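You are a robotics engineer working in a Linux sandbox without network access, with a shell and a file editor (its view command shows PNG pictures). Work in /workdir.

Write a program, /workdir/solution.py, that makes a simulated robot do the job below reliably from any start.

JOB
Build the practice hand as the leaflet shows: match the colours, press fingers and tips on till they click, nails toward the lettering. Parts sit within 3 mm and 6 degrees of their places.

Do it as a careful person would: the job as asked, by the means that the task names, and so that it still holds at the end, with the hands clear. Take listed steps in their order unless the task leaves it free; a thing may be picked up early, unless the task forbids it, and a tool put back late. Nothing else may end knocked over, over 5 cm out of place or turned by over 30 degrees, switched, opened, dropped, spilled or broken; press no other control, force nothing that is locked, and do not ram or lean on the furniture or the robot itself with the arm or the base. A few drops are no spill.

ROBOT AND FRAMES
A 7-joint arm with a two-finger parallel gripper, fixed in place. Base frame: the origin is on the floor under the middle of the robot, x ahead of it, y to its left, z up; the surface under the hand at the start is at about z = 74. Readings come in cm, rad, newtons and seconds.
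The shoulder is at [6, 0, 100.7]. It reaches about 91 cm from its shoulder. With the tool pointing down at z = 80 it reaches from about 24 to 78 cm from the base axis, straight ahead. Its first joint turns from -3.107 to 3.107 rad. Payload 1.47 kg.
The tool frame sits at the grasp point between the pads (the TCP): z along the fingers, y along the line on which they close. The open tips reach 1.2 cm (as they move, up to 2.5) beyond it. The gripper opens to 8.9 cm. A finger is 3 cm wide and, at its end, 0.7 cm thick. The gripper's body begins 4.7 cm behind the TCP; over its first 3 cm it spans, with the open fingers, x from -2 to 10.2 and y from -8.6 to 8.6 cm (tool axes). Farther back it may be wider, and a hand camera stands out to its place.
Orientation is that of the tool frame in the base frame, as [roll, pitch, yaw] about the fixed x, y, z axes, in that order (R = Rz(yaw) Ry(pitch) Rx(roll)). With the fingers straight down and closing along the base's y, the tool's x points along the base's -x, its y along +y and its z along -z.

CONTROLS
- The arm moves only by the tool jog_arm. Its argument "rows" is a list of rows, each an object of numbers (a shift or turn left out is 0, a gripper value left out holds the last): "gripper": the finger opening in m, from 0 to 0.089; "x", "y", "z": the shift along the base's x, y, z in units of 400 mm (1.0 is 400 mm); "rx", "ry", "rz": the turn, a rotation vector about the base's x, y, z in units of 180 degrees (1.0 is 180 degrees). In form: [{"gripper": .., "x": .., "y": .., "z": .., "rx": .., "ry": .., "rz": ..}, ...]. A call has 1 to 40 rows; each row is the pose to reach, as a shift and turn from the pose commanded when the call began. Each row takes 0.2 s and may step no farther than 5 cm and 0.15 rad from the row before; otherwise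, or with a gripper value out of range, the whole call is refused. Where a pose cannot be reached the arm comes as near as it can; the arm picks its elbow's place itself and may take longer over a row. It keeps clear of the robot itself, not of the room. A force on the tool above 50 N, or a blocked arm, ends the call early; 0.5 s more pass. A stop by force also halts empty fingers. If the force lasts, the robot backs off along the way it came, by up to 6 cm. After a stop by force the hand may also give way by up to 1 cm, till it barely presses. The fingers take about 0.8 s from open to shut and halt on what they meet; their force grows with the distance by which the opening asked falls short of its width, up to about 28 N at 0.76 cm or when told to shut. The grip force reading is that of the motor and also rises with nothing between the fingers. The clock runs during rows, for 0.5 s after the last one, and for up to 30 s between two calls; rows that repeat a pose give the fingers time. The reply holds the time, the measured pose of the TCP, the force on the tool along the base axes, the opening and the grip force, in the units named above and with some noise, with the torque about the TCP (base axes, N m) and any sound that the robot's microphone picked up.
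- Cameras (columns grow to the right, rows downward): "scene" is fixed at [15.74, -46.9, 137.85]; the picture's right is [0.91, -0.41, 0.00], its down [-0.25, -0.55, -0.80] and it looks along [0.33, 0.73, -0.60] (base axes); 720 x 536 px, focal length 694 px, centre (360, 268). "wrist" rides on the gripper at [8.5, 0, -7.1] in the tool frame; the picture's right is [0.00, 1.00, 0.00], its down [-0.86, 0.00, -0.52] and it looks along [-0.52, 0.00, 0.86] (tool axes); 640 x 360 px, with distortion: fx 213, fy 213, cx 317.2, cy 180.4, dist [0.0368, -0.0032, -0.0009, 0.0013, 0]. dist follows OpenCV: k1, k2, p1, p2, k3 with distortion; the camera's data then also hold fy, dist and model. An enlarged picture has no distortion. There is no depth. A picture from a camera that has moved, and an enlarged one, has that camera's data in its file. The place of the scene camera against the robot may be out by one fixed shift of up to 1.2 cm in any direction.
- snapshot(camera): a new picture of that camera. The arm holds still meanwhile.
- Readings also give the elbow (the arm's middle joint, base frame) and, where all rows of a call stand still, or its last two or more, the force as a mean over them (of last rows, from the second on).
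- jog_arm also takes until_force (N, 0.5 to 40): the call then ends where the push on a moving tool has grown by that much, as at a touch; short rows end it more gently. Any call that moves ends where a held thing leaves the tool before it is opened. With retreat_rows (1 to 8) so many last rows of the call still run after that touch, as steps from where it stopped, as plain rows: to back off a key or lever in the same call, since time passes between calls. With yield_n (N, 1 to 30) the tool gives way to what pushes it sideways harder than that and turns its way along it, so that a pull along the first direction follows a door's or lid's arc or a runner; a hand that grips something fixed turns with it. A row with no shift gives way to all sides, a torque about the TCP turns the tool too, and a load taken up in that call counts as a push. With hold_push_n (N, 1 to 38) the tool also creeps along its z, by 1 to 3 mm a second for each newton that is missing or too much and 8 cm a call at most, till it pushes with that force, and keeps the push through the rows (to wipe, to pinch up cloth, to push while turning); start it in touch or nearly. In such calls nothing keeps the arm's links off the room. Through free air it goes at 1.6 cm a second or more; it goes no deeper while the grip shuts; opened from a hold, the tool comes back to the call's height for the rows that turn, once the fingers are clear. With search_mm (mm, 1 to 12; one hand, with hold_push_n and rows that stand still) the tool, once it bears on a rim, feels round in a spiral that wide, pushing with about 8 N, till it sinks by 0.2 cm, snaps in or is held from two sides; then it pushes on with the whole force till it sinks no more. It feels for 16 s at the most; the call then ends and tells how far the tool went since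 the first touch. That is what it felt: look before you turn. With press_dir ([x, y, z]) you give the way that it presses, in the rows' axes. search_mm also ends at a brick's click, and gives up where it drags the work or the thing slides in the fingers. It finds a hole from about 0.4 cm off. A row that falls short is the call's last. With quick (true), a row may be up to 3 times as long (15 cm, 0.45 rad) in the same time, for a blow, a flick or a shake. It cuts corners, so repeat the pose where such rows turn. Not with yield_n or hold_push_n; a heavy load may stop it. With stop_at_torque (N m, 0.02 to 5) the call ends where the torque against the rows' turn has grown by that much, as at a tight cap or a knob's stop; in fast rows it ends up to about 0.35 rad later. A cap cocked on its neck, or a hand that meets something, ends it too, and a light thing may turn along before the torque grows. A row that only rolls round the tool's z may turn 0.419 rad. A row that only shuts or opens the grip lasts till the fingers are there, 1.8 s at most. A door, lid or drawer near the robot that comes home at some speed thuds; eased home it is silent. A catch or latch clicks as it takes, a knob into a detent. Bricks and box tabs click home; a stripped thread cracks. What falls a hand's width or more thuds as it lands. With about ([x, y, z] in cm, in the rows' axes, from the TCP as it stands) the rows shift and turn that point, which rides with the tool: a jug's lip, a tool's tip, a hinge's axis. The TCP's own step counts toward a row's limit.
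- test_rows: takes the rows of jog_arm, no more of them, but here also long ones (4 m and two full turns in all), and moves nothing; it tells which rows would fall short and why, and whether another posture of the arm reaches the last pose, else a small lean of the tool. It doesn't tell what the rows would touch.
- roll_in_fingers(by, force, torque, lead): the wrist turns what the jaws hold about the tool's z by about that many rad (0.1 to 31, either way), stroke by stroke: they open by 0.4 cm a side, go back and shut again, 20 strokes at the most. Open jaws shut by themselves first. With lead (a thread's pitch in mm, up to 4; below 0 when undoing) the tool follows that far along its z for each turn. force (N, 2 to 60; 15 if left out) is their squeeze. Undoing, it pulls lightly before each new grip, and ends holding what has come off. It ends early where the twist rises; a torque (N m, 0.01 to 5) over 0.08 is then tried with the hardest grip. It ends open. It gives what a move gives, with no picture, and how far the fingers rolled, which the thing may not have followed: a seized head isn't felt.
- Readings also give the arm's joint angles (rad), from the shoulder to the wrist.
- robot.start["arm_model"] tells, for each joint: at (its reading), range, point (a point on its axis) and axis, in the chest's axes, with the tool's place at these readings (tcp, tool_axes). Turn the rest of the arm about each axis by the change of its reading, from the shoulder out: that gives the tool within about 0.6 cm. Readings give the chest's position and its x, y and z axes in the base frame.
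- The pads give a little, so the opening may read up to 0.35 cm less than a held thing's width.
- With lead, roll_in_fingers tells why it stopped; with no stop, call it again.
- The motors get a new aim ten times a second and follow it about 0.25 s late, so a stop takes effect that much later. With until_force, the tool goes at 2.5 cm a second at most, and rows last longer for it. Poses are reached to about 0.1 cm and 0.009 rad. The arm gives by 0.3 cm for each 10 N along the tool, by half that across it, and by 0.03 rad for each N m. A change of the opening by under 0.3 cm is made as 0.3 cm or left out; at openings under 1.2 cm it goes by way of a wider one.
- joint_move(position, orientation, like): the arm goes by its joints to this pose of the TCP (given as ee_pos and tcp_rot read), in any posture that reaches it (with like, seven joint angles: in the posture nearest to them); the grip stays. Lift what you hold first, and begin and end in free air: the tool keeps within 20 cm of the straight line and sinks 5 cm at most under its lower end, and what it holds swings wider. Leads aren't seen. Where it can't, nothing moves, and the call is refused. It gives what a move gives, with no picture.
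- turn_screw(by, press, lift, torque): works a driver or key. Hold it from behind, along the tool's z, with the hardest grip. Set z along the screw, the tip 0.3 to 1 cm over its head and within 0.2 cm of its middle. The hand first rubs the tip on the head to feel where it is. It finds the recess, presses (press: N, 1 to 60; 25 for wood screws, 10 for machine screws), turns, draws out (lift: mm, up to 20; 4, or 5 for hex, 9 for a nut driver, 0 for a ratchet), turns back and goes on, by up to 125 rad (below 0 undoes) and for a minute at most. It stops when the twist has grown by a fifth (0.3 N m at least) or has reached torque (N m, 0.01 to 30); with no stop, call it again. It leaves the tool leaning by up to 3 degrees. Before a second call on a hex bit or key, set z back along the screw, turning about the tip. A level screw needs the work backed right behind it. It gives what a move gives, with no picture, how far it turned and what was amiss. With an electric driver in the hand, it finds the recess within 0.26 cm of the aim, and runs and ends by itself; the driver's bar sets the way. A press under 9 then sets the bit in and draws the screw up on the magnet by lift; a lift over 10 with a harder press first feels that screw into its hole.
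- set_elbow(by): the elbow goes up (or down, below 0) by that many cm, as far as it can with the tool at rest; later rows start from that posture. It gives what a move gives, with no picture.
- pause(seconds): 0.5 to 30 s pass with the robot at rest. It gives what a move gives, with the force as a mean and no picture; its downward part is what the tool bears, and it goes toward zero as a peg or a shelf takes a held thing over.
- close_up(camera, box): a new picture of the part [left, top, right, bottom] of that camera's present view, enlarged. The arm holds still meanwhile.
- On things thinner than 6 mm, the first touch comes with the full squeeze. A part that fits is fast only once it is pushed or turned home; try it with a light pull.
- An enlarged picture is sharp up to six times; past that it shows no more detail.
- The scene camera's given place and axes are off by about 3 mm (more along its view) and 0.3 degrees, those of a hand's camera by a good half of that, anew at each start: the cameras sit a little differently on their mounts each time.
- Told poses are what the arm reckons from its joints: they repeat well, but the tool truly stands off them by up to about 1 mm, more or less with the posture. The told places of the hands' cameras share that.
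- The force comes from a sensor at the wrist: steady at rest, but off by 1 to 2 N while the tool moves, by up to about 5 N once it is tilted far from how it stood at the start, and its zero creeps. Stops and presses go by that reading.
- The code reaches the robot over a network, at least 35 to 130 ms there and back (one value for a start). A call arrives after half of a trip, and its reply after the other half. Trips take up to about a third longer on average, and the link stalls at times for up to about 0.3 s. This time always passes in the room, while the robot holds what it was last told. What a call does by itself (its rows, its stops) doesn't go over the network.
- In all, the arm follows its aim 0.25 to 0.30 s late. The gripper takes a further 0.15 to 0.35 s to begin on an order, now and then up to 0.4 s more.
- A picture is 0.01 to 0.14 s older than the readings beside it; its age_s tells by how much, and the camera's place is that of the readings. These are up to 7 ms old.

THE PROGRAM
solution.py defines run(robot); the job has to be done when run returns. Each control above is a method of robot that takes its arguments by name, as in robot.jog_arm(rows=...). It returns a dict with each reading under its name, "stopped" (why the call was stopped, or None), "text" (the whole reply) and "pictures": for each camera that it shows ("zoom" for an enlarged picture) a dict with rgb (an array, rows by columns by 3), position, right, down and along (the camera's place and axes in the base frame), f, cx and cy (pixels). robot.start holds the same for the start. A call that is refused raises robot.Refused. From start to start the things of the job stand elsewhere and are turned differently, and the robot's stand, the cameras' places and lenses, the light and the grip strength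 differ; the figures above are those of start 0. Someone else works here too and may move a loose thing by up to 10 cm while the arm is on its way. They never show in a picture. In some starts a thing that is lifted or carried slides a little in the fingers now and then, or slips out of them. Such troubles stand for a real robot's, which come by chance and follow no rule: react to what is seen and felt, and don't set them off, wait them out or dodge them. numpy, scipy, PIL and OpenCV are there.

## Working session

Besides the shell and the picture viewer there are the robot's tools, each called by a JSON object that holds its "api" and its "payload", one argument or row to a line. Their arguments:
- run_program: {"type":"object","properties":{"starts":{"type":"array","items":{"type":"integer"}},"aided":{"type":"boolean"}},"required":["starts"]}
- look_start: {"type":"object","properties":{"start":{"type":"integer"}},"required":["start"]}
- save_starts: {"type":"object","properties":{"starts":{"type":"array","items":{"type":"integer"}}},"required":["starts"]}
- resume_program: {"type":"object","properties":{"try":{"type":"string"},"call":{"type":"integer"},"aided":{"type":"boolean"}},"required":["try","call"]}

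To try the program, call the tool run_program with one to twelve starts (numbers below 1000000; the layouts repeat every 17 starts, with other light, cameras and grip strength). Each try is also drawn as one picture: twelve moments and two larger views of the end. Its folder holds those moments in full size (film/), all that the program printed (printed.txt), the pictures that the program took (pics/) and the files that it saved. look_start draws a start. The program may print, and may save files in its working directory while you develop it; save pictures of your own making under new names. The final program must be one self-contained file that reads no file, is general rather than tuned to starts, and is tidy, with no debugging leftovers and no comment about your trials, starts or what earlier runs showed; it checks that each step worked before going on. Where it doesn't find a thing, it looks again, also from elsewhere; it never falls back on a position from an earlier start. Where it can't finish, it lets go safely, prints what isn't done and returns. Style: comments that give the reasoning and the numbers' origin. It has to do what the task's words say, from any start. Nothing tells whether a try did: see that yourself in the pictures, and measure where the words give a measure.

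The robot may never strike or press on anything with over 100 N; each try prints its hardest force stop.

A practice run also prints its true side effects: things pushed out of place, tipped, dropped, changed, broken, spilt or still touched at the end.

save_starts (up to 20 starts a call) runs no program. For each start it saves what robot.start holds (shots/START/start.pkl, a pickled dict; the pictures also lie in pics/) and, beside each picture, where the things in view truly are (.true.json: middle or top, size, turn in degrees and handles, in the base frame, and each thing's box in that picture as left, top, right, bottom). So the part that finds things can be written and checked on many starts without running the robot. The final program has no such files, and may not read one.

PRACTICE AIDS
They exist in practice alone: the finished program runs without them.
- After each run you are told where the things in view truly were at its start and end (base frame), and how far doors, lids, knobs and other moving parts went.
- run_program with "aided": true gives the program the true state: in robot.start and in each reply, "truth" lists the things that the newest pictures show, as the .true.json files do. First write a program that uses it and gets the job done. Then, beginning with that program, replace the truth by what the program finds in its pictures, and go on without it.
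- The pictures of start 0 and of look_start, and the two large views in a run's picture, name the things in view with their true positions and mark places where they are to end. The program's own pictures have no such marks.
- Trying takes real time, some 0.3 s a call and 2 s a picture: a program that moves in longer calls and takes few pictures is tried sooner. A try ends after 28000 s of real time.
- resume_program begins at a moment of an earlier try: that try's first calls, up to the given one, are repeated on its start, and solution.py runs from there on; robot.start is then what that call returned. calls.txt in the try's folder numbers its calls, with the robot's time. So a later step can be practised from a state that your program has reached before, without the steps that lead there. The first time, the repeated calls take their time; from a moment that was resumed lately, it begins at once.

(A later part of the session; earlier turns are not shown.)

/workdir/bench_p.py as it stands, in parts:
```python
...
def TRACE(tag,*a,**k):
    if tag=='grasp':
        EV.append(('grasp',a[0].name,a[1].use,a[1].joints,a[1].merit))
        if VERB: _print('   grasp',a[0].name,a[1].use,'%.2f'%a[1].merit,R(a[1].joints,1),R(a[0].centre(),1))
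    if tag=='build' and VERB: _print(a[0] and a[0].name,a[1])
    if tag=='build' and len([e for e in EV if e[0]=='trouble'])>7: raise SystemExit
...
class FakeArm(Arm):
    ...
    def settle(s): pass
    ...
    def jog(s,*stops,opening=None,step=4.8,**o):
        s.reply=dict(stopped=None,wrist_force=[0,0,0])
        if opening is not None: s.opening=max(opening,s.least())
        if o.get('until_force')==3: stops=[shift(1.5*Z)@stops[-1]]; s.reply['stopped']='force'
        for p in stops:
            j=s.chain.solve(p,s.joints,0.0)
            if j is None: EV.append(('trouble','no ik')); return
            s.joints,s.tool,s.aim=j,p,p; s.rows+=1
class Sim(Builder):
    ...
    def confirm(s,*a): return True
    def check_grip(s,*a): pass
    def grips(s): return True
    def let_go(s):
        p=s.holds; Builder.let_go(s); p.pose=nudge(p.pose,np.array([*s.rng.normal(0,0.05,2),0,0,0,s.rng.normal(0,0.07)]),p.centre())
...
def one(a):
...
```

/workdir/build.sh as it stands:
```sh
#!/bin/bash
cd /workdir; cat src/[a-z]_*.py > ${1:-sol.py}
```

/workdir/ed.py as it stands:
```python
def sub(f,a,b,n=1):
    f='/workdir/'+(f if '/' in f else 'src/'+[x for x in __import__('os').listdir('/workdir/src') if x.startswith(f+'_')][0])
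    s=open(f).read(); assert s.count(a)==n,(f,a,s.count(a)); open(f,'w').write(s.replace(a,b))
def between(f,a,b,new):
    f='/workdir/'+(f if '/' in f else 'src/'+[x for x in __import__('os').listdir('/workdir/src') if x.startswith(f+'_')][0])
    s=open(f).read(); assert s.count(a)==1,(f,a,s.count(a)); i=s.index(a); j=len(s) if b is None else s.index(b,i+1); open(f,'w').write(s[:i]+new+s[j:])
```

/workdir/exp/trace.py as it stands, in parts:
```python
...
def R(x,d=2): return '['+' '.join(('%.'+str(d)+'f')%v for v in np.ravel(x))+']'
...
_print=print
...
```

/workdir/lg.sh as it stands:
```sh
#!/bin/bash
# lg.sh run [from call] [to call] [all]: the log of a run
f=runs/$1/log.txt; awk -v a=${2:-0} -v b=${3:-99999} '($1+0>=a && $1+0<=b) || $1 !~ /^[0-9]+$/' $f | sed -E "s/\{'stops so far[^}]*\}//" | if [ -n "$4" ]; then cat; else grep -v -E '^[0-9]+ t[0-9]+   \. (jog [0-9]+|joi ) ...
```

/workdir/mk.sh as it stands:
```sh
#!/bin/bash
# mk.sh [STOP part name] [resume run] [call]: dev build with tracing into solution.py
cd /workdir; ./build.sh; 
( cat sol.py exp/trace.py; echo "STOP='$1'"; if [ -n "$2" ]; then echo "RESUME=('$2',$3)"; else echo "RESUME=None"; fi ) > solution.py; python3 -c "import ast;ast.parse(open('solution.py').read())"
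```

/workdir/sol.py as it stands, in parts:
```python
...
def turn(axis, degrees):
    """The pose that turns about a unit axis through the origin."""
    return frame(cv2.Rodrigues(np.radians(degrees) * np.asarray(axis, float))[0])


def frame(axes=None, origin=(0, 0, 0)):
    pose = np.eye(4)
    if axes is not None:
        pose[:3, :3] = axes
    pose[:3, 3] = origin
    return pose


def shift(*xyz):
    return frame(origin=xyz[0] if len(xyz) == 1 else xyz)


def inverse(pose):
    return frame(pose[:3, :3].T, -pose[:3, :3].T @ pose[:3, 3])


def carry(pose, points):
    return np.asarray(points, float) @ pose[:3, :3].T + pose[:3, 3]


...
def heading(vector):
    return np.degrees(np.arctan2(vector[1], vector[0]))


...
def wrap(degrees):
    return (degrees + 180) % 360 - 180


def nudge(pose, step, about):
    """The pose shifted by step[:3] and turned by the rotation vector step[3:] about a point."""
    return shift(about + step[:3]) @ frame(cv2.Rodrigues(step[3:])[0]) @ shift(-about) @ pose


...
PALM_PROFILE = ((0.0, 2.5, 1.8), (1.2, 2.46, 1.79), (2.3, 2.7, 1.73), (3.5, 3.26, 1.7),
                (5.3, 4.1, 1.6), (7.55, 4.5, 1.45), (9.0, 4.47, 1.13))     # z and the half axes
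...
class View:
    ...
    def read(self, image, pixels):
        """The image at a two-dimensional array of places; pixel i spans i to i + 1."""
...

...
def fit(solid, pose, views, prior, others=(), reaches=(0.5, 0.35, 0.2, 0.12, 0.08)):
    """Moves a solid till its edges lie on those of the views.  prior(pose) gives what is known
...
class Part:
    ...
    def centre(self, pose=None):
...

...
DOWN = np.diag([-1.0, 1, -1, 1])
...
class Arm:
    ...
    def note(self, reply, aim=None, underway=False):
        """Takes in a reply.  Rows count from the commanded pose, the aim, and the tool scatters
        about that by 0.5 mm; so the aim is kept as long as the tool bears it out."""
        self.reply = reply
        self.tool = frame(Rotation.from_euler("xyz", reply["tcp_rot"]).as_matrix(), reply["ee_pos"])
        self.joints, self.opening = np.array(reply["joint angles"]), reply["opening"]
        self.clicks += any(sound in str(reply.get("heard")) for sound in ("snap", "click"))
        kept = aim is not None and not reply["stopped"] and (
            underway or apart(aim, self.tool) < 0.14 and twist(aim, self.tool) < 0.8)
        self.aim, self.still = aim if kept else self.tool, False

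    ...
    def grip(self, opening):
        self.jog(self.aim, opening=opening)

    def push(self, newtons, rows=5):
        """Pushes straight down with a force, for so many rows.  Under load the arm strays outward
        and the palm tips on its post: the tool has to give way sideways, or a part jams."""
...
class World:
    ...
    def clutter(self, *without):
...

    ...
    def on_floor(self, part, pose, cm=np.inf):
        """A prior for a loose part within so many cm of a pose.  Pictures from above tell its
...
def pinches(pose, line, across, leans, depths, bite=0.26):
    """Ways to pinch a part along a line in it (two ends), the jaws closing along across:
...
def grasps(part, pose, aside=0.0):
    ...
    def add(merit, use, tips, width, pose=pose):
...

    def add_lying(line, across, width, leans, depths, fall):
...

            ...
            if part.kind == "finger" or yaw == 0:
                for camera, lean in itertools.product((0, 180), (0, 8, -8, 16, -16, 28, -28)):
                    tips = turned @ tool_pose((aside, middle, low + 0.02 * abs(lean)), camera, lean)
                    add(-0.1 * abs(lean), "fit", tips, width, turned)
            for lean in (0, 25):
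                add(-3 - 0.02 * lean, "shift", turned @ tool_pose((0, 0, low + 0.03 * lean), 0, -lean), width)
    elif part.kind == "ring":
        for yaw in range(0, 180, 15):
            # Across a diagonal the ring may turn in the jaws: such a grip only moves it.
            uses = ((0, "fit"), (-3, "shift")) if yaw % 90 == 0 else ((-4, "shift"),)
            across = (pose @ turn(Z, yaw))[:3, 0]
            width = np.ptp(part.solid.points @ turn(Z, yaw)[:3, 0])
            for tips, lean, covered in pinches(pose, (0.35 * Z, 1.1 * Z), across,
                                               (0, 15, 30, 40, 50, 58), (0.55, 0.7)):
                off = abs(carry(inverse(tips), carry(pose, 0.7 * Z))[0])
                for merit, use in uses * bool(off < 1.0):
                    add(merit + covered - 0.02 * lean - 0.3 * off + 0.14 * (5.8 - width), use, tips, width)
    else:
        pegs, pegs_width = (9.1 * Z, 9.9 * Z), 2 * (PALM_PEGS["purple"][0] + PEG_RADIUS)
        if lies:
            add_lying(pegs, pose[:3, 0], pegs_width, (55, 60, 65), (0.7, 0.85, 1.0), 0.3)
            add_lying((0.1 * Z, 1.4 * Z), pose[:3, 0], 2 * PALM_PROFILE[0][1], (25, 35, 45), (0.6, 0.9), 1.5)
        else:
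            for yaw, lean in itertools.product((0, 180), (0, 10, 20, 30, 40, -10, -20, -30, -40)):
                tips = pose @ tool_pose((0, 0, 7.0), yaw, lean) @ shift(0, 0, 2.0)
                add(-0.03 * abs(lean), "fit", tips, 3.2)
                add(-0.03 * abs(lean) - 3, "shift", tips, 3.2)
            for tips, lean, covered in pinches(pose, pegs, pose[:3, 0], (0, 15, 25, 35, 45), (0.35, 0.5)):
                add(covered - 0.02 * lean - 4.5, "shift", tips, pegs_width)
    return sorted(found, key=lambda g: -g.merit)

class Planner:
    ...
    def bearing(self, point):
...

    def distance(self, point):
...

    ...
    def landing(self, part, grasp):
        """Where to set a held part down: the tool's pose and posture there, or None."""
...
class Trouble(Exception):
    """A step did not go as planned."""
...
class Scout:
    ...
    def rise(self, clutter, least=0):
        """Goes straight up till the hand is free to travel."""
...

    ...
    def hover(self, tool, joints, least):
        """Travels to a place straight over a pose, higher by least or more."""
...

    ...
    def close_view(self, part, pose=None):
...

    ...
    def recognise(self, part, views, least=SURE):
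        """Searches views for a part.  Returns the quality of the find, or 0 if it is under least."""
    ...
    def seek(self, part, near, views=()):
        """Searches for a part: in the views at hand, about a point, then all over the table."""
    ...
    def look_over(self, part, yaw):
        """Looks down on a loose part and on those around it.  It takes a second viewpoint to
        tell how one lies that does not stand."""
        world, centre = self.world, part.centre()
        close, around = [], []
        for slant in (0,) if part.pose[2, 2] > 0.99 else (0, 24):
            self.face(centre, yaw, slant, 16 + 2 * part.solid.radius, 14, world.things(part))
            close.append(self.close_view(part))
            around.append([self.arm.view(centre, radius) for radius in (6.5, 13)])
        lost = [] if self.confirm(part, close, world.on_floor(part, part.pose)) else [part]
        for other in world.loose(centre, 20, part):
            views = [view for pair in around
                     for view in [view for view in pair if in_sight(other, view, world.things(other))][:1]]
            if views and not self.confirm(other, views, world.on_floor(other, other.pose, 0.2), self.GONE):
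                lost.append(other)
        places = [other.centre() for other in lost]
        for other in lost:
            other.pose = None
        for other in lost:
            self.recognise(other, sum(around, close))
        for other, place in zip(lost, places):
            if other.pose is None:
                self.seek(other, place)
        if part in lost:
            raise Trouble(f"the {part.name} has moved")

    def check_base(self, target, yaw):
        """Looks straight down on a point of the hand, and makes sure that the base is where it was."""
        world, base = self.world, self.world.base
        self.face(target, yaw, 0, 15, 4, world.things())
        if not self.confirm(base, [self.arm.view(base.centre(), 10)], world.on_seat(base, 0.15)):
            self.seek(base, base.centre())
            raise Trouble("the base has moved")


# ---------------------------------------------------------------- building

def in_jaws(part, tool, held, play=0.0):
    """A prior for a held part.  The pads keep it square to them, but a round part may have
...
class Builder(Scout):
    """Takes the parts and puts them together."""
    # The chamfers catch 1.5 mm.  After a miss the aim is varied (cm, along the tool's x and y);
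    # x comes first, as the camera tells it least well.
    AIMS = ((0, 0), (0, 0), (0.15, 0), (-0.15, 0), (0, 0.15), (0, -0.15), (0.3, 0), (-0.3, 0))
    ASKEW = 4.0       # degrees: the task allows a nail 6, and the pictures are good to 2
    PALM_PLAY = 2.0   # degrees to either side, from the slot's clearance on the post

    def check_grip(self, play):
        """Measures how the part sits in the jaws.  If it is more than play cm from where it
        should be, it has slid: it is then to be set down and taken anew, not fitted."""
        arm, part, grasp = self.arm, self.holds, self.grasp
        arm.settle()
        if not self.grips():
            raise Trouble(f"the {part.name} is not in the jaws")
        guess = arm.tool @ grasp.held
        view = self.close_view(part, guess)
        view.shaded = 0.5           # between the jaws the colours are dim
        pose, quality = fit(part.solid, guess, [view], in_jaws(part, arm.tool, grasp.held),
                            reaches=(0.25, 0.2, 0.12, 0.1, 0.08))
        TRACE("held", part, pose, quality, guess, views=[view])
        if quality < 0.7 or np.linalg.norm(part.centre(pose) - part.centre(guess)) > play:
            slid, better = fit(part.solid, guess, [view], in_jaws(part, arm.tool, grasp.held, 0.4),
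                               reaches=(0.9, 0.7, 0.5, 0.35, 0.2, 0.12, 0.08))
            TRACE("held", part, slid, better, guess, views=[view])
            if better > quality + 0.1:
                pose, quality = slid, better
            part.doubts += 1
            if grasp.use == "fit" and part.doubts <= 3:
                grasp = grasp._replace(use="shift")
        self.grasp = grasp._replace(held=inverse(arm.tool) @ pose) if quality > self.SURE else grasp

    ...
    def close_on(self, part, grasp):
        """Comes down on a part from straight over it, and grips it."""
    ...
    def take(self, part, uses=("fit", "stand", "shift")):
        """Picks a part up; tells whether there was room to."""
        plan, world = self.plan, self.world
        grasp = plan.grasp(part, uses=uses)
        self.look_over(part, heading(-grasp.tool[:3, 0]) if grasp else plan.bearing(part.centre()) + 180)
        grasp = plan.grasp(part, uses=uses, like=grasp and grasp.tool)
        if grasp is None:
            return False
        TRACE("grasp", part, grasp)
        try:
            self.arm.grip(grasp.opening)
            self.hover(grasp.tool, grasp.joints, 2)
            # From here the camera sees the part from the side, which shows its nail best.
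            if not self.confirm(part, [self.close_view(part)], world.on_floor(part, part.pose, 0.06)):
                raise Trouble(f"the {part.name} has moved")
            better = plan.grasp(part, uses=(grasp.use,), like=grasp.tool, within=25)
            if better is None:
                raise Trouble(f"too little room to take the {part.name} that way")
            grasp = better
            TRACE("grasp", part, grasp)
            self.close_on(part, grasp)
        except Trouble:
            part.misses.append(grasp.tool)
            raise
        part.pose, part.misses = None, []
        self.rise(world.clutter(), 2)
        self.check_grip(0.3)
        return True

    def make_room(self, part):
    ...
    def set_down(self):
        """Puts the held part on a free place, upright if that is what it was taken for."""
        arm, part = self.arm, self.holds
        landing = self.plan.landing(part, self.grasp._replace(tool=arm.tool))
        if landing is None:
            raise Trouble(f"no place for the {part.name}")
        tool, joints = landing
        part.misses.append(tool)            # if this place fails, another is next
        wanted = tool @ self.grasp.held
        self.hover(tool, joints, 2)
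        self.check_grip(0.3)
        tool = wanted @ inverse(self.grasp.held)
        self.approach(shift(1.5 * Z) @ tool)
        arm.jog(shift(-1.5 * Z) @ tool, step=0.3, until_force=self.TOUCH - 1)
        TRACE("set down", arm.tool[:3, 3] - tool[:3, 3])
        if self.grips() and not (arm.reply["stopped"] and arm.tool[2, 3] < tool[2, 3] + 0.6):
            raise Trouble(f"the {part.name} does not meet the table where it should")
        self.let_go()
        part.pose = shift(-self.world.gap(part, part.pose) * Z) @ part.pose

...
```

```bash
cd /workdir && cat > /tmp/e1.py <<'E'
from ed import *
# ring: keep the tips off the base
between('h','''            # Across a diagonal the ring may turn''','''    else:
        pegs, pegs_width''','''            across = (pose @ turn(Z, yaw))[:3, 0]
            width = np.ptp(part.solid.points @ turn(Z, yaw)[:3, 0])
            # Across a diagonal the ring may turn in the jaws, and in a deep grip their tips would
            # meet the base: such grips only move it.
            for merit, use, depths in ((0, "fit", (0.5,)), (-3 - (yaw % 90 > 0), "shift", (0.55, 0.7))):
                for tips, lean, covered in pinches(pose, (0.35 * Z, 1.1 * Z), across,
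                                                   (0, 15, 30, 40, 50, 58), depths):
                    off = abs(carry(inverse(tips), carry(pose, 0.7 * Z))[0])
                    if off < 1.0 and (use == "shift" or yaw % 90 == 0):
                        add(merit + covered - 0.02 * lean - 0.3 * off + 0.14 * (5.8 - width), use, tips, width)
''')
sub('h','''            add_lying(pegs, pose[:3, 0], pegs_width, (55, 60, 65), (0.7, 0.85, 1.0), 0.3)
            add_lying((0.1 * Z, 1.4 * Z), pose[:3, 0], 2 * PALM_PROFILE[0][1], (25, 35, 45), (0.6, 0.9), 1.5)
''','''            # It is stood up by the outer pegs.  The pads go down beside its shoulders, 2.7 mm off
            # them: as it is lifted it swings down till those bear on the pads.
            up = pose[:3, 1] * np.sign(pose[2, 1])
            edge = frame(np.column_stack([pose[:3, 2], np.cross(up, pose[:3, 2]), up]), carry(pose, 9.27 * Z))
            for camera, lean in itertools.product((0, 180), (0, 8, -8)):
                tips = (edge @ shift(0.015 * abs(lean), 0, 0) @ turn(Y, lean)
                        @ shift(1.58, 0, -1.0 + 0.05 * max(lean, 0)) @ DOWN @ turn(Z, camera))
                add(-0.06 * abs(lean) - (camera == 0), "stand", tips, pegs_width)
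            add_lying((0.1 * Z, 1.4 * Z), pose[:3, 0], 2 * PALM_PROFILE[0][1], (25, 35, 45), (0.6, 0.9), 0)
''')
sub('f','''        self.jog(self.aim, opening=opening)
''','''        self.jog(self.aim, opening=opening)
        if self.reply["stopped"]:       # a stop also halts the fingers
            self.jog(self.aim, opening=opening)
''')
sub('f','''        self.reply = reply
''','''        self.reply, self.time = reply, reply["time_s"]
''')
between('j','    def check_grip(self','    def let_go(','''    def find_in_jaws(self):
        """Searches for a held part that has slid, or swung about the line on which the jaws
        close.  Returns the best pose and its quality."""
        arm, part, held = self.arm, self.holds, self.grasp.held
        view = arm.view(part.centre(arm.tool @ held), 1.2 * part.solid.radius + 1.0)
        view.shaded = 0.5
        points = carry(held, part.solid.points)
        pinch = min(points, key=lambda point: np.linalg.norm(point - [0, arm.opening / 2, 1.3]))
        best = (None, 0.0)
        for degrees in (0, 15, -15, 30, -30, 50, -50, 70, -70):
            swung = nudge(held, np.radians([0, 0, 0, 0, degrees, 0]), pinch)
            pose, quality = fit(part.solid, arm.tool @ swung, [view], in_jaws(part, arm.tool, swung, 0.4),
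                                reaches=(0.9, 0.7, 0.5, 0.35, 0.2, 0.12, 0.08))
            TRACE("held", part, pose, quality, arm.tool @ held, views=[view])
            if quality > max(best[1], self.CLEAR * (degrees != 0)):
                best = pose, quality
            if quality > 0.85:
                break
        return best

    def check_grip(self, play):
        """Measures how the part sits in the jaws, and tells whether it has slid by over play cm.
        If there is any doubt it is to be set down and taken anew, not fitted."""
        arm, part, grasp = self.arm, self.holds, self.grasp
        arm.settle()
        if not self.grips():
            raise Trouble(f"the {part.name} is not in the jaws")
        guess = arm.tool @ grasp.held
        view = self.close_view(part, guess)
        view.shaded = 0.5           # between the jaws the colours are dim
        pose, quality = fit(part.solid, guess, [view], in_jaws(part, arm.tool, grasp.held),
                            reaches=(0.25, 0.2, 0.12, 0.1, 0.08))
        TRACE("held", part, pose, quality, guess, views=[view])
        if quality < 0.7 or np.linalg.norm(part.centre(pose) - part.centre(guess)) > play:
            found, better = self.find_in_jaws()
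            if better > quality + 0.1:
                pose, quality = found, better
            if grasp.use == "fit" and part.doubts < 3:
                grasp, part.doubts = grasp._replace(use="shift"), part.doubts + 1
        pose = pose if quality > self.SURE else guess
        self.grasp = grasp._replace(held=inverse(arm.tool) @ pose)
        return np.linalg.norm(part.centre(pose) - part.centre(guess)) > play

''')
sub('j','''            if not self.confirm(part, [self.close_view(part)], world.on_floor(part, part.pose, 0.06)):
                raise Trouble(f"the {part.name} has moved")
''','''            if not self.confirm(part, [self.close_view(part)], world.on_floor(part, part.pose, 0.06), 0.55):
                self.follow(part, 5.0)      # from here it takes 5 s till the jaws shut
''')
sub('j','''            TRACE("grasp", part, grasp)
            self.close_on(part, grasp)
''','''            TRACE("grasp", part, grasp)
            if np.linalg.norm((grasp.tool - self.arm.tool)[:2, 3]) > 1:
                self.hover(grasp.tool, grasp.joints, 2)
            self.close_on(part, grasp)
''')
sub('j','''        self.rise(world.clutter(), 2)
        self.check_grip(0.3)
        return True
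''','''        for lift in range(8):       # the palm swings down in the jaws till it hangs free
            self.rise(world.clutter(), 2)
            if not self.check_grip(0.3):
                break
        return True
''')
sub('j','''        landing = self.plan.landing(part, self.grasp._replace(tool=arm.tool))
        if landing is None:
''','''        landing = (self.plan.landing(part, self.grasp._replace(tool=arm.tool))
                   or self.plan.landing(part, self.grasp._replace(tool=arm.tool, use="shift")))
        if landing is None:
''')
sub('j','''        self.check_grip(0.3)
        tool = wanted''','''        if self.check_grip(0.5):
            raise Trouble(f"the {part.name} has slid in the jaws")
        tool = wanted''')
sub('j','''    ASKEW = 4.0       # degrees: the task allows a nail 6, and the pictures are good to 2
''','''    ASKEW = 3.0       # degrees: the task allows a nail 6, and the pictures are good to 2
''')
sub('i','''        for other in lost:
            self.recognise(other, sum(around, close))
        for other, place in zip(lost, places):
            if other.pose is None:
                self.seek(other, place)
        if part in lost:
            raise Trouble(f"the {part.name} has moved")
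''','''        for other in lost:
            # The two viewpoints disagree about a part that is still rolling.
            self.recognise(other, sum(around, close)) or self.recognise(other, around[-1])
        for other, place in zip(lost, places):
            if other.pose is None:
                self.seek(other, place)

    def follow(self, part, ahead):
        """Finds a part anew near where it was.  A round one may still be on the move, slowly:
        it is noted where it will be so many seconds ahead."""
        arm, track = self.arm, []
        for seconds in (0.5, 1.5):
            arm.note(arm.robot.pause(seconds=seconds))
            if not self.recognise(part, [arm.view(part.centre(), part.solid.radius + 4)], self.CLEAR):
                raise Trouble(f"the {part.name} has moved")
            track.append((arm.time, part.centre() * [1, 1, 0]))
        seconds, way = (b - a for a, b in zip(*track))
        TRACE("follow", seconds, way)
        if np.linalg.norm(way) > 0.25:      # less than that may be an error of the pictures
            part.pose = shift(way * ahead / seconds) @ part.pose
''')
E
./x /tmp/e1.py && ./build.sh && sed -i 's/    def check_grip(s,\*a): pass/    def check_grip(s,*a):\n        g=s.grasp\n        if s.holds.kind=="palm" and g.use=="stand" and not getattr(s,"sw",0):\n            s.sw=1; ax=np.cross((s.arm.tool@g.held)[:3,2],Z); P=nudge(s.arm.tool@g.held,np.append([0,0,0],unit(ax)*0.3),carry(s.arm.tool@g.held,9.6*Z)); s.grasp=g._replace(held=inverse(s.arm.tool)@P); return True/' bench_p.py && cat > /tmp/d1.py <<'E'
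import sys
sys.argv=sys.argv[:1]
exec(open('/workdir/bench_p.py').read())
VERB=True
_adv=Sim.advance
def adv(s,p):
    if p.kind=='finger': raise SystemExit
    _adv(s,p)
Sim.advance=adv
for a in (('real',13),('mix',20),('real',8),('real',1)): b=one(a)
E
./x /tmp/d1.py 2>&1 | grep -v "^[a-z ]* [0-9]*$" | uniq
```

```text
   grasp ring shift -5.43 [1.4 1.2 -0.1 1.0 0.0 0.4 0.3] [24.4 80.0 75.3]
   grasp ring fit 0.33 [1.1 1.1 -0.0 0.9 0.0 1.1 0.0] [35.4 64.0 74.7]
   grasp palm stand -1.05 [1.5 0.8 0.3 1.6 -0.3 0.7 -2.6] [0.0 66.9 75.6]
   grasp palm fit -0.40 [0.5 0.4 -0.0 2.0 0.0 0.8 0.0] [50.7 26.0 79.0]
real 13 FAIL red finger cpu 9 grasps 4 shifts 1 J1 1.68  
   grasp ring fit 0.37 [1.5 0.7 0.2 1.6 -0.6 0.6 -0.8] [2.7 65.0 75.5]
Trying again: no way to take the palm
mix 20 FAIL palm cpu 10 grasps 1 shifts 0 J1 1.65 {'no way to take the palm': 8} 
   grasp ring shift -4.39 [1.6 1.1 0.3 1.2 -0.8 0.5 0.6] [-4.0 77.3 75.4]
   grasp ring fit 0.38 [1.5 0.5 0.0 2.0 -0.0 0.6 0.8] [8.6 52.6 74.7]
   grasp palm fit -1.07 [1.5 1.0 0.1 0.9 -0.5 1.1 -1.7] [10.8 72.1 79.8]
real 8 FAIL red finger cpu 9 grasps 3 shifts 1 J1 1.75  
   grasp ring fit -0.78 [1.6 1.0 0.3 1.2 -0.6 0.8 -2.2] [-6.7 71.1 75.5]
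   grasp palm fit -1.36 [1.5 1.1 0.2 0.9 0.3 0.8 -1.0] [-0.3 77.1 79.9]
real 1 FAIL red finger cpu 4 grasps 2 shifts 0 J1 1.80  
```

```bash
cd /workdir && cat > /tmp/d1.py <<'E'
import sys
sys.argv=sys.argv[:1]
exec(open('/workdir/bench_p.py').read())
b=Sim('mix',20); p=b.world.palm
_print(R(p.centre()),b.plan.distance(p.centre()),b.plan.bearing(p.centre()),R(p.pose[:3,2]),heading(p.pose[:3,2]))
b=Sim('real',13); p=b.world.palm
_print(R(p.centre()),b.plan.distance(p.centre()),b.plan.bearing(p.centre()),R(p.pose[:3,2]),heading(p.pose[:3,2]))
for i in range(17):
    b=Sim('real',i); p=b.world.palm; r=b.world.ring
    _print(i,'palm %.0f %.0f yaw %.0f'%(b.plan.distance(p.centre()),b.plan.bearing(p.centre()),wrap(heading(p.pose[:3,0])-b.plan.bearing(p.centre()))),'ring %.0f %.0f'%(b.plan.distance(r.centre()),b.plan.bearing(r.centre())), 'board %.0f'%b.plan.distance(b.world.boards[1][1][:3,3]), R(carry(inverse(b.world.boards[1][1]),p.centre()),1), R(carry(inverse(b.world.boards[1][1]),r.centre()),1))
E
./x /tmp/d1.py 2>&1
```

```text
[7.55 87.14 79.90] 87.15572652280211 88.98247019612046 [-0.00 0.00 1.00] 91.02418070830203
[0.02 66.87 75.59] 67.13266558609944 95.11462149547292 [-0.27 -0.96 -0.05] -105.59042386254892
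0 palm 72 48 yaw -131 ring 65 41 board 63 [-6.5 6.2 6.0] [4.9 7.6 1.8]
1 palm 77 95 yaw 43 ring 72 100 board 79 [2.8 1.3 6.0] [2.5 -7.5 1.7]
2 palm 58 41 yaw 126 ring 65 52 board 59 [4.6 2.6 6.0] [-8.5 -2.0 1.8]
3 palm 83 84 yaw -150 ring 78 76 board 75 [-5.9 5.8 6.0] [6.4 7.6 1.6]
4 palm 81 91 yaw -159 ring 60 96 board 70 [-7.5 8.2 6.0] [4.9 -10.8 1.5]
5 palm 78 88 yaw 137 ring 66 86 board 73 [-8.7 -1.2 6.0] [1.2 -8.6 1.6]
6 palm 78 82 yaw 86 ring 72 88 board 76 [5.3 6.7 6.1] [2.5 -2.6 2.0]
7 palm 71 84 yaw -151 ring 65 94 board 71 [5.1 5.8 5.9] [2.4 -6.3 1.6]
8 palm 72 86 yaw -69 ring 78 97 board 71 [4.1 5.7 6.0] [-10.0 -1.2 1.6]
9 palm 73 86 yaw 39 ring 74 100 board 75 [8.7 6.8 6.0] [-3.7 -5.6 1.7]
10 palm 66 54 yaw 32 ring 54 49 board 61 [-6.3 -0.4 6.0] [6.6 -2.5 1.6]
11 palm 66 49 yaw 109 ring 51 50 board 61 [-7.7 -0.9 6.0] [2.9 -11.0 1.5]
12 palm 76 95 yaw -130 ring 62 96 board 73 [-2.5 0.9 6.0] [8.1 -8.4 1.6]
13 palm 67 95 yaw 69 ring 82 77 board 78 [0.1 -15.7 1.8] [8.1 10.9 1.6]
14 palm 71 93 yaw -67 ring 63 87 board 75 [-1.2 -9.1 5.9] [8.9 -8.0 1.5]
15 palm 83 86 yaw 125 ring 77 82 board 71 [-7.6 9.2 6.0] [0.4 8.3 1.7]
16 palm 79 97 yaw -31 ring 70 94 board 75 [-5.3 -0.4 6.0] [3.8 -2.6 1.7]
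```

```bash
cd /workdir && ./mk.sh "red finger" 028_start13 119
```

```text
(no output)
```

{"api": "resume_program", "payload": {
  "try": "028_start13",
  "call": 119,
  "aided": true
}}

```text
start 13: the program ran to its end; ended at 208 s after 67 calls; force stops 0; side effects: none; picture: runs/029_start13/film.png
truly, at the start (base frame, cm): hand base middle [23.3, 57.8, 76.7], turned 156.0 degrees; wrist ring middle [24.3, 80.1, 75.3], turned 122.0 degrees; plastic palm middle [0.0, 66.9, 75.5], turned 164.0 degrees; plastic thumb middle [53.7, 42.0, 75.0], turned -70.0 degrees; red nailed fingertip middle [52.1, 37.3, 74.9], turned -71.0 degrees; orange pegged finger middle [37.0, 46.1, 75.7], turned -24.0 degrees; orange nailed fingertip middle [41.9, 42.5, 75.6], turned 120.0 degrees; green pegged finger middle [37.0, 35.8, 75.7], turned -31.0 degrees; green nailed fingertip middle [58.1, 40.3, 74.8], turned 75.0 degrees; blue pegged finger middle [60.1, 44.7, 74.9], turned 111.0 degrees; blue nailed fingertip middle [39.0, 53.9, 75.6], turned 178.0 degrees; purple pegged finger middle [32.2, 41.7, 75.6], turned 127.0 degrees; purple nailed fingertip middle [44.4, 44.5, 75.5], turned -60.0 degrees; parts board middle [42.4, 46.7, 74.8], turned -45.0 degrees
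truly, at the end (base frame, cm): hand base middle [23.3, 57.8, 76.7], turned 156.0 degrees; wrist ring middle [23.3, 57.7, 76.5], turned 156.0 degrees; plastic palm middle [24.6, 57.3, 82.2], turned 156.0 degrees; plastic thumb middle [53.7, 42.0, 75.0], turned -70.0 degrees; red nailed fingertip middle [52.1, 37.3, 74.9], turned -71.0 degrees; orange pegged finger middle [37.0, 46.1, 75.7], turned -24.0 degrees; orange nailed fingertip middle [41.9, 42.5, 75.6], turned 120.0 degrees; green pegged finger middle [37.0, 35.8, 75.7], turned -31.0 degrees; green nailed fingertip middle [58.1, 40.3, 74.8], turned 75.0 degrees; blue pegged finger middle [60.1, 44.7, 74.9], turned 111.0 degrees; blue nailed fingertip middle [39.0, 53.9, 75.6], turned 178.0 degrees; purple pegged finger middle [32.2, 41.7, 75.6], turned 127.0 degrees; purple nailed fingertip middle [44.4, 44.5, 75.5], turned -60.0 degrees; parts board middle [42.4, 46.7, 74.8], turned -45.0 degrees; parts board middle [11.0, 78.1, 75.2], turned -45.0 degrees; practice hand leaflet middle [39.0, 87.9, 87.3], turned -50.0 degrees
```

```bash
cd /workdir && ./lg.sh 029_start13 | grep -v "pau\|travelled" | cut -c1-160 | head -70; ./mk.sh "orange finger" 028_start13 743
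```

```text
119 t0 ==== build palm 1 cpu 0
119 t0   == step palm 2 cpu 0
120 t132   . jog 8  [10.78 62.62 88.76] F [0.0 0.3 -0.1] o 5.40 0.10   
121 t132   . set  {'by': 3.1090913765946055} [10.79 62.62 88.76] F [0.0 0.2 -0.1] o 5.40 0.10   {'out of reach, approached as far as the arm can': 'row 1'}
121 t132 elbow 1.11 [-0.17 0.04 0.24 -0.01 -0.16 0.03 0.09]
122 t134   . jog 7  [-1.01 63.33 95.89] F [0.1 0.2 0.1] o 5.40 0.10   
127 t137   . set  {'by': 2.9638553597275745} [-1.06 63.35 95.90] F [-0.1 0.3 0.0] o 5.40 0.00   {'out of reach, approached as far as the arm can': 'row 1'}
127 t137 elbow 0.96 [-0.13 0.03 0.21 -0.01 -0.13 0.02 0.07]
128 t138   . jog 1  [-1.02 63.33 95.91] F [0.0 0.1 -0.2] o 5.40 0.00   
132 t139 grasp palm stand merit -1.11 lean 3 camz -0.05 w 7.40 open 8.80 q [1.5 0.8 0.2 1.6 -0.2 0.8 -2.6]
133 t140   . jog 1  [-1.04 63.29 95.88] F [0.1 0.1 -0.2] o 8.80 0.20   
134 t143   . jog 9  [-2.89 61.62 79.03] F [0.1 0.3 0.0] o 8.80 0.10   
136 t144 grasp palm stand merit -1.66 lean 5 camz 0.08 w 7.40 open 8.80 q [1.5 0.8 0.2 1.4 -0.1 1.0 -2.7]
137 t145   . jog 1  [-3.03 61.66 79.16] F [0.5 0.3 -0.1] o 8.80 0.20   
138 t147   . jog 7 {'until_force': 4.0} [-2.97 61.63 76.09] F [0.3 0.3 0.0] o 8.80 0.10   
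139 t149   . jog 1  [-2.98 61.63 76.10] F [0.2 0.2 0.1] o 7.36 27.50   
140 t150   . jog 2  [-2.94 61.62 78.16] F [0.1 0.1 -1.6] o 7.36 27.80   
142 t151 held palm q 0.95 slid [-0.01 -0.06 0.05] turned [-0.3 0.3 0.3] T(0) d[-0.03 0.00 -0.04] tilt 93/94 yaw 164/164
142 t151   == step palm 3 cpu 1
143 t155   . jog 12  [13.70 55.56 90.13] F [-0.1 0.4 -1.2] o 7.36 27.80   
144 t158   . jog 12  [40.62 38.63 91.87] F [-0.1 0.6 -1.3] o 7.36 27.70   
145 t162   . jog 11  [52.33 26.02 86.89] F [-0.1 0.7 -0.8] o 7.36 28.10   
147 t163 held palm q 0.99 slid [-0.02 -0.02 0.02] turned [0.5 0.3 0.2] T(0) d[-0.10 0.07 0.04] tilt 0/1 yaw 30/30
148 t164   . jog 1 {'until_force': 5.0} [52.20 25.92 86.36] F [-0.1 0.7 -1.1] o 7.36 27.80   
149 t166   . jog 11 {'until_force': 3.0} [52.25 26.02 84.91] F [0.0 1.0 0.3] o 7.36 27.70  stopped in row 8: FORCE 
149 t166 set down [0.03 0.02 0.01]
150 t167   . jog 1  [52.25 26.02 84.91] F [0.0 0.9 0.3] o 8.36 0.00   
151 t168   . jog 2  [52.20 26.01 86.90] F [-0.1 0.6 0.4] o 8.36 0.10   
151 t168   == step palm 4 cpu 2
152 t172   . jog 13  [44.34 26.63 91.75] F [-0.2 0.5 -0.2] o 8.36 0.10   
153 t175   . jog 12  [44.92 22.83 100.26] F [0.2 -0.2 -0.3] o 8.36 0.00   
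157 t176 grasp palm fit merit -0.40 lean 0 camz 0.00 w 3.20 open 4.80 q [0.5 0.4 -0.0 2.0 0.0 0.8 0.0]
158 t177   . jog 1  [44.93 22.87 100.28] F [0.2 -0.2 -0.4] o 4.76 0.10   
159 t179   . jog 7  [51.87 26.80 86.43] F [0.2 0.2 0.1] o 4.76 0.00   
161 t180 grasp palm fit merit -0.40 lean 0 camz -0.00 w 3.20 open 4.80 q [0.5 0.4 -0.0 2.0 0.0 0.8 0.0]
162 t181   . jog 1  [51.87 26.80 86.44] F [0.0 0.2 -0.3] o 4.76 0.00   
163 t184   . jog 11 {'until_force': 4.0} [51.88 26.72 81.42] F [0.0 0.2 0.0] o 4.76 0.20   
164 t186   . jog 1  [51.88 26.72 81.44] F [0.2 0.5 0.0] o 3.08 27.90   
165 t187   . jog 2  [51.87 26.73 83.41] F [0.1 0.2 -1.7] o 3.08 28.10   
167 t188 held palm q 0.94 slid [-0.04 0.00 0.02] turned [0.1 0.1 0.2] T(0) d[-0.01 -0.05 -0.10] tilt 0/0 yaw 29/29
167 t188   == step palm 5 cpu 3
168 t191   . jog 11  [45.46 39.87 87.16] F [0.3 0.2 -1.8] o 3.08 28.00   
169 t194   . jog 11  [30.53 54.57 86.59] F [0.0 0.0 -1.6] o 3.08 28.00   
173 t196   . set  {'by': 2.8447064510192206} [30.58 54.58 86.63] F [0.1 0.1 -1.6] o 3.08 28.00   {'out of reach, approached as far as the arm can': 'row 1'}
173 t196 elbow 0.84 [-0.18 0.03 0.22 -0.00 -0.14 0.01 0.09]
174 t198   . jog 8  [23.27 57.83 88.18] F [0.0 0.1 -1.5] o 3.08 27.60   
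176 t199 held palm q 0.97 slid [-0.01 -0.01 0.01] turned [-0.0 -0.0 0.1] T(0) d[0.01 -0.07 -0.03] tilt 0/0 yaw 156/156
178 t200   . jog 3 {'until_force': 5.0} [23.22 57.73 87.14] F [0.1 0.2 -1.5] o 3.08 27.80   
180 t205   . jog 11 {'until_force': 5.0} [23.26 57.81 84.63] F [0.0 -0.2 -0.1] o 3.08 28.00  stopped in row 11: FORCE 
180 t205 slid [0.04 0.03 0.00]
180 t205 eased [0.03 0.02 0.00] 0
181 t206   . jog 1  [23.25 57.81 84.63] F [-0.1 0.0 -0.1] o 4.20 0.10   
182 t207   . jog 3  [23.20 57.79 89.59] F [0.1 -0.1 -0.5] o 4.20 0.10   
182 t207   == step palm 6 cpu 3
185 t208 seated palm [0.01 -0.02 -0.01] [0.0 -0.0 0.4] T(0) d[-0.04 -0.08 -0.01] tilt 0/0 yaw 156/156
185 t208 ==== build red finger 1 cpu 3
185 t208 END cpu 3
```

{"api": "resume_program", "payload": {
  "try": "028_start13",
  "call": 743,
  "aided": true
}}

```text
start 13: the program ran to its end; ended at 1620 s after 635 calls; force stops 0; side effects: none; picture: runs/030_start13/film.png
truly, at the start (base frame, cm): hand base middle [23.3, 57.8, 76.7], turned 156.0 degrees; wrist ring middle [24.3, 80.1, 75.3], turned 122.0 degrees; plastic palm middle [0.0, 66.9, 75.5], turned 164.0 degrees; plastic thumb middle [53.7, 42.0, 75.0], turned -70.0 degrees; red nailed fingertip middle [52.1, 37.3, 74.9], turned -71.0 degrees; orange pegged finger middle [37.0, 46.1, 75.7], turned -24.0 degrees; orange nailed fingertip middle [41.9, 42.5, 75.6], turned 120.0 degrees; green pegged finger middle [37.0, 35.8, 75.7], turned -31.0 degrees; green nailed fingertip middle [58.1, 40.3, 74.8], turned 75.0 degrees; blue pegged finger middle [60.1, 44.7, 74.9], turned 111.0 degrees; blue nailed fingertip middle [39.0, 53.9, 75.6], turned 178.0 degrees; purple pegged finger middle [32.2, 41.7, 75.6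], turned 127.0 degrees; purple nailed fingertip middle [44.4, 44.5, 75.5], turned -60.0 degrees; parts board middle [42.4, 46.7, 74.8], turned -45.0 degrees
truly, at the end (base frame, cm): hand base middle [23.3, 57.8, 76.7], turned 156.0 degrees; wrist ring middle [23.3, 57.7, 76.5], turned 156.0 degrees; plastic palm middle [59.0, 51.6, 75.8], turned 53.0 degrees; plastic thumb middle [53.3, 26.9, 75.6], turned 85.0 degrees; red nailed fingertip middle [47.3, 34.4, 75.8], turned 119.0 degrees; orange pegged finger middle [37.6, 47.3, 75.7], turned -26.0 degrees; orange nailed fingertip middle [40.7, 44.6, 75.7], turned 82.0 degrees; green pegged finger middle [36.8, 36.9, 75.7], turned -32.0 degrees; green nailed fingertip middle [58.0, 40.3, 74.9], turned 76.0 degrees; blue nailed fingertip middle [39.1, 54.9, 75.7], turned 178.0 degrees; purple pegged finger middle [32.2, 42.5, 75.7], turned -74.0 degrees; purple nailed fingertip middle [43.8, 44.0, 75.6], turned 16.0 degrees; parts board middle [42.4, 47.7, 74.8], turned -46.0 degrees; practice hand leaflet middle [39.0, 87.9, 87.3], turned -50.0 degrees; parts board middle [11.0, 78.1, 75.2], turned -45.0 degrees
Trying again: the red finger has moved
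Trying again: the red finger is not on its seat
Trying again: the palm has moved
Trying again: no viewpoint
Trying again: no viewpoint
Trying again: no viewpoint
Trying again: no viewpoint
Trying again: no viewpoint
Trying again: no viewpoint
Trying again: no viewpoint
Trying again: no viewpoint
Trying again: no viewpoint
Trying again: no viewpoint
Trying again: no viewpoint
Trying again: no viewpoint
Trying again: no viewpoint
Trying again: no viewpoint
Trying again: no viewpoint
Trying again: no viewpoint
Trying again: no viewpoint
Trying again: no viewpoint
Trying again: no viewpoint
Trying again: no viewpoint
Trying again: no viewpoint
Trying again: no viewpoint
Trying again: no viewpoint
Trying again: no viewpoint
Trying again: no viewpoint
Trying again: no viewpoint
Trying again: no viewpoint
Trying again: no viewpoint
Trying again: no viewpoint
Trying again: no viewpoint
Trying again: no viewpoint
Trying again: no viewpoint
Trying again: no viewpoint
Trying again: no viewpoint
Trying again: no viewpoint
Trying again: no viewpoint
Trying again: no viewpoint
Trying again: no viewpoint
Trying again: no viewpoint
Trying again: no viewpoint
Trying again: no viewpoint
Trying again: no viewpoint
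Trying again: no viewpoint
Trying again: no viewpoint
Giving up: too many tries
Not done: palm, red finger, red tip, orange finger, green finger, blue finger, purple finger, orange tip, green tip, blue tip, purple tip
```

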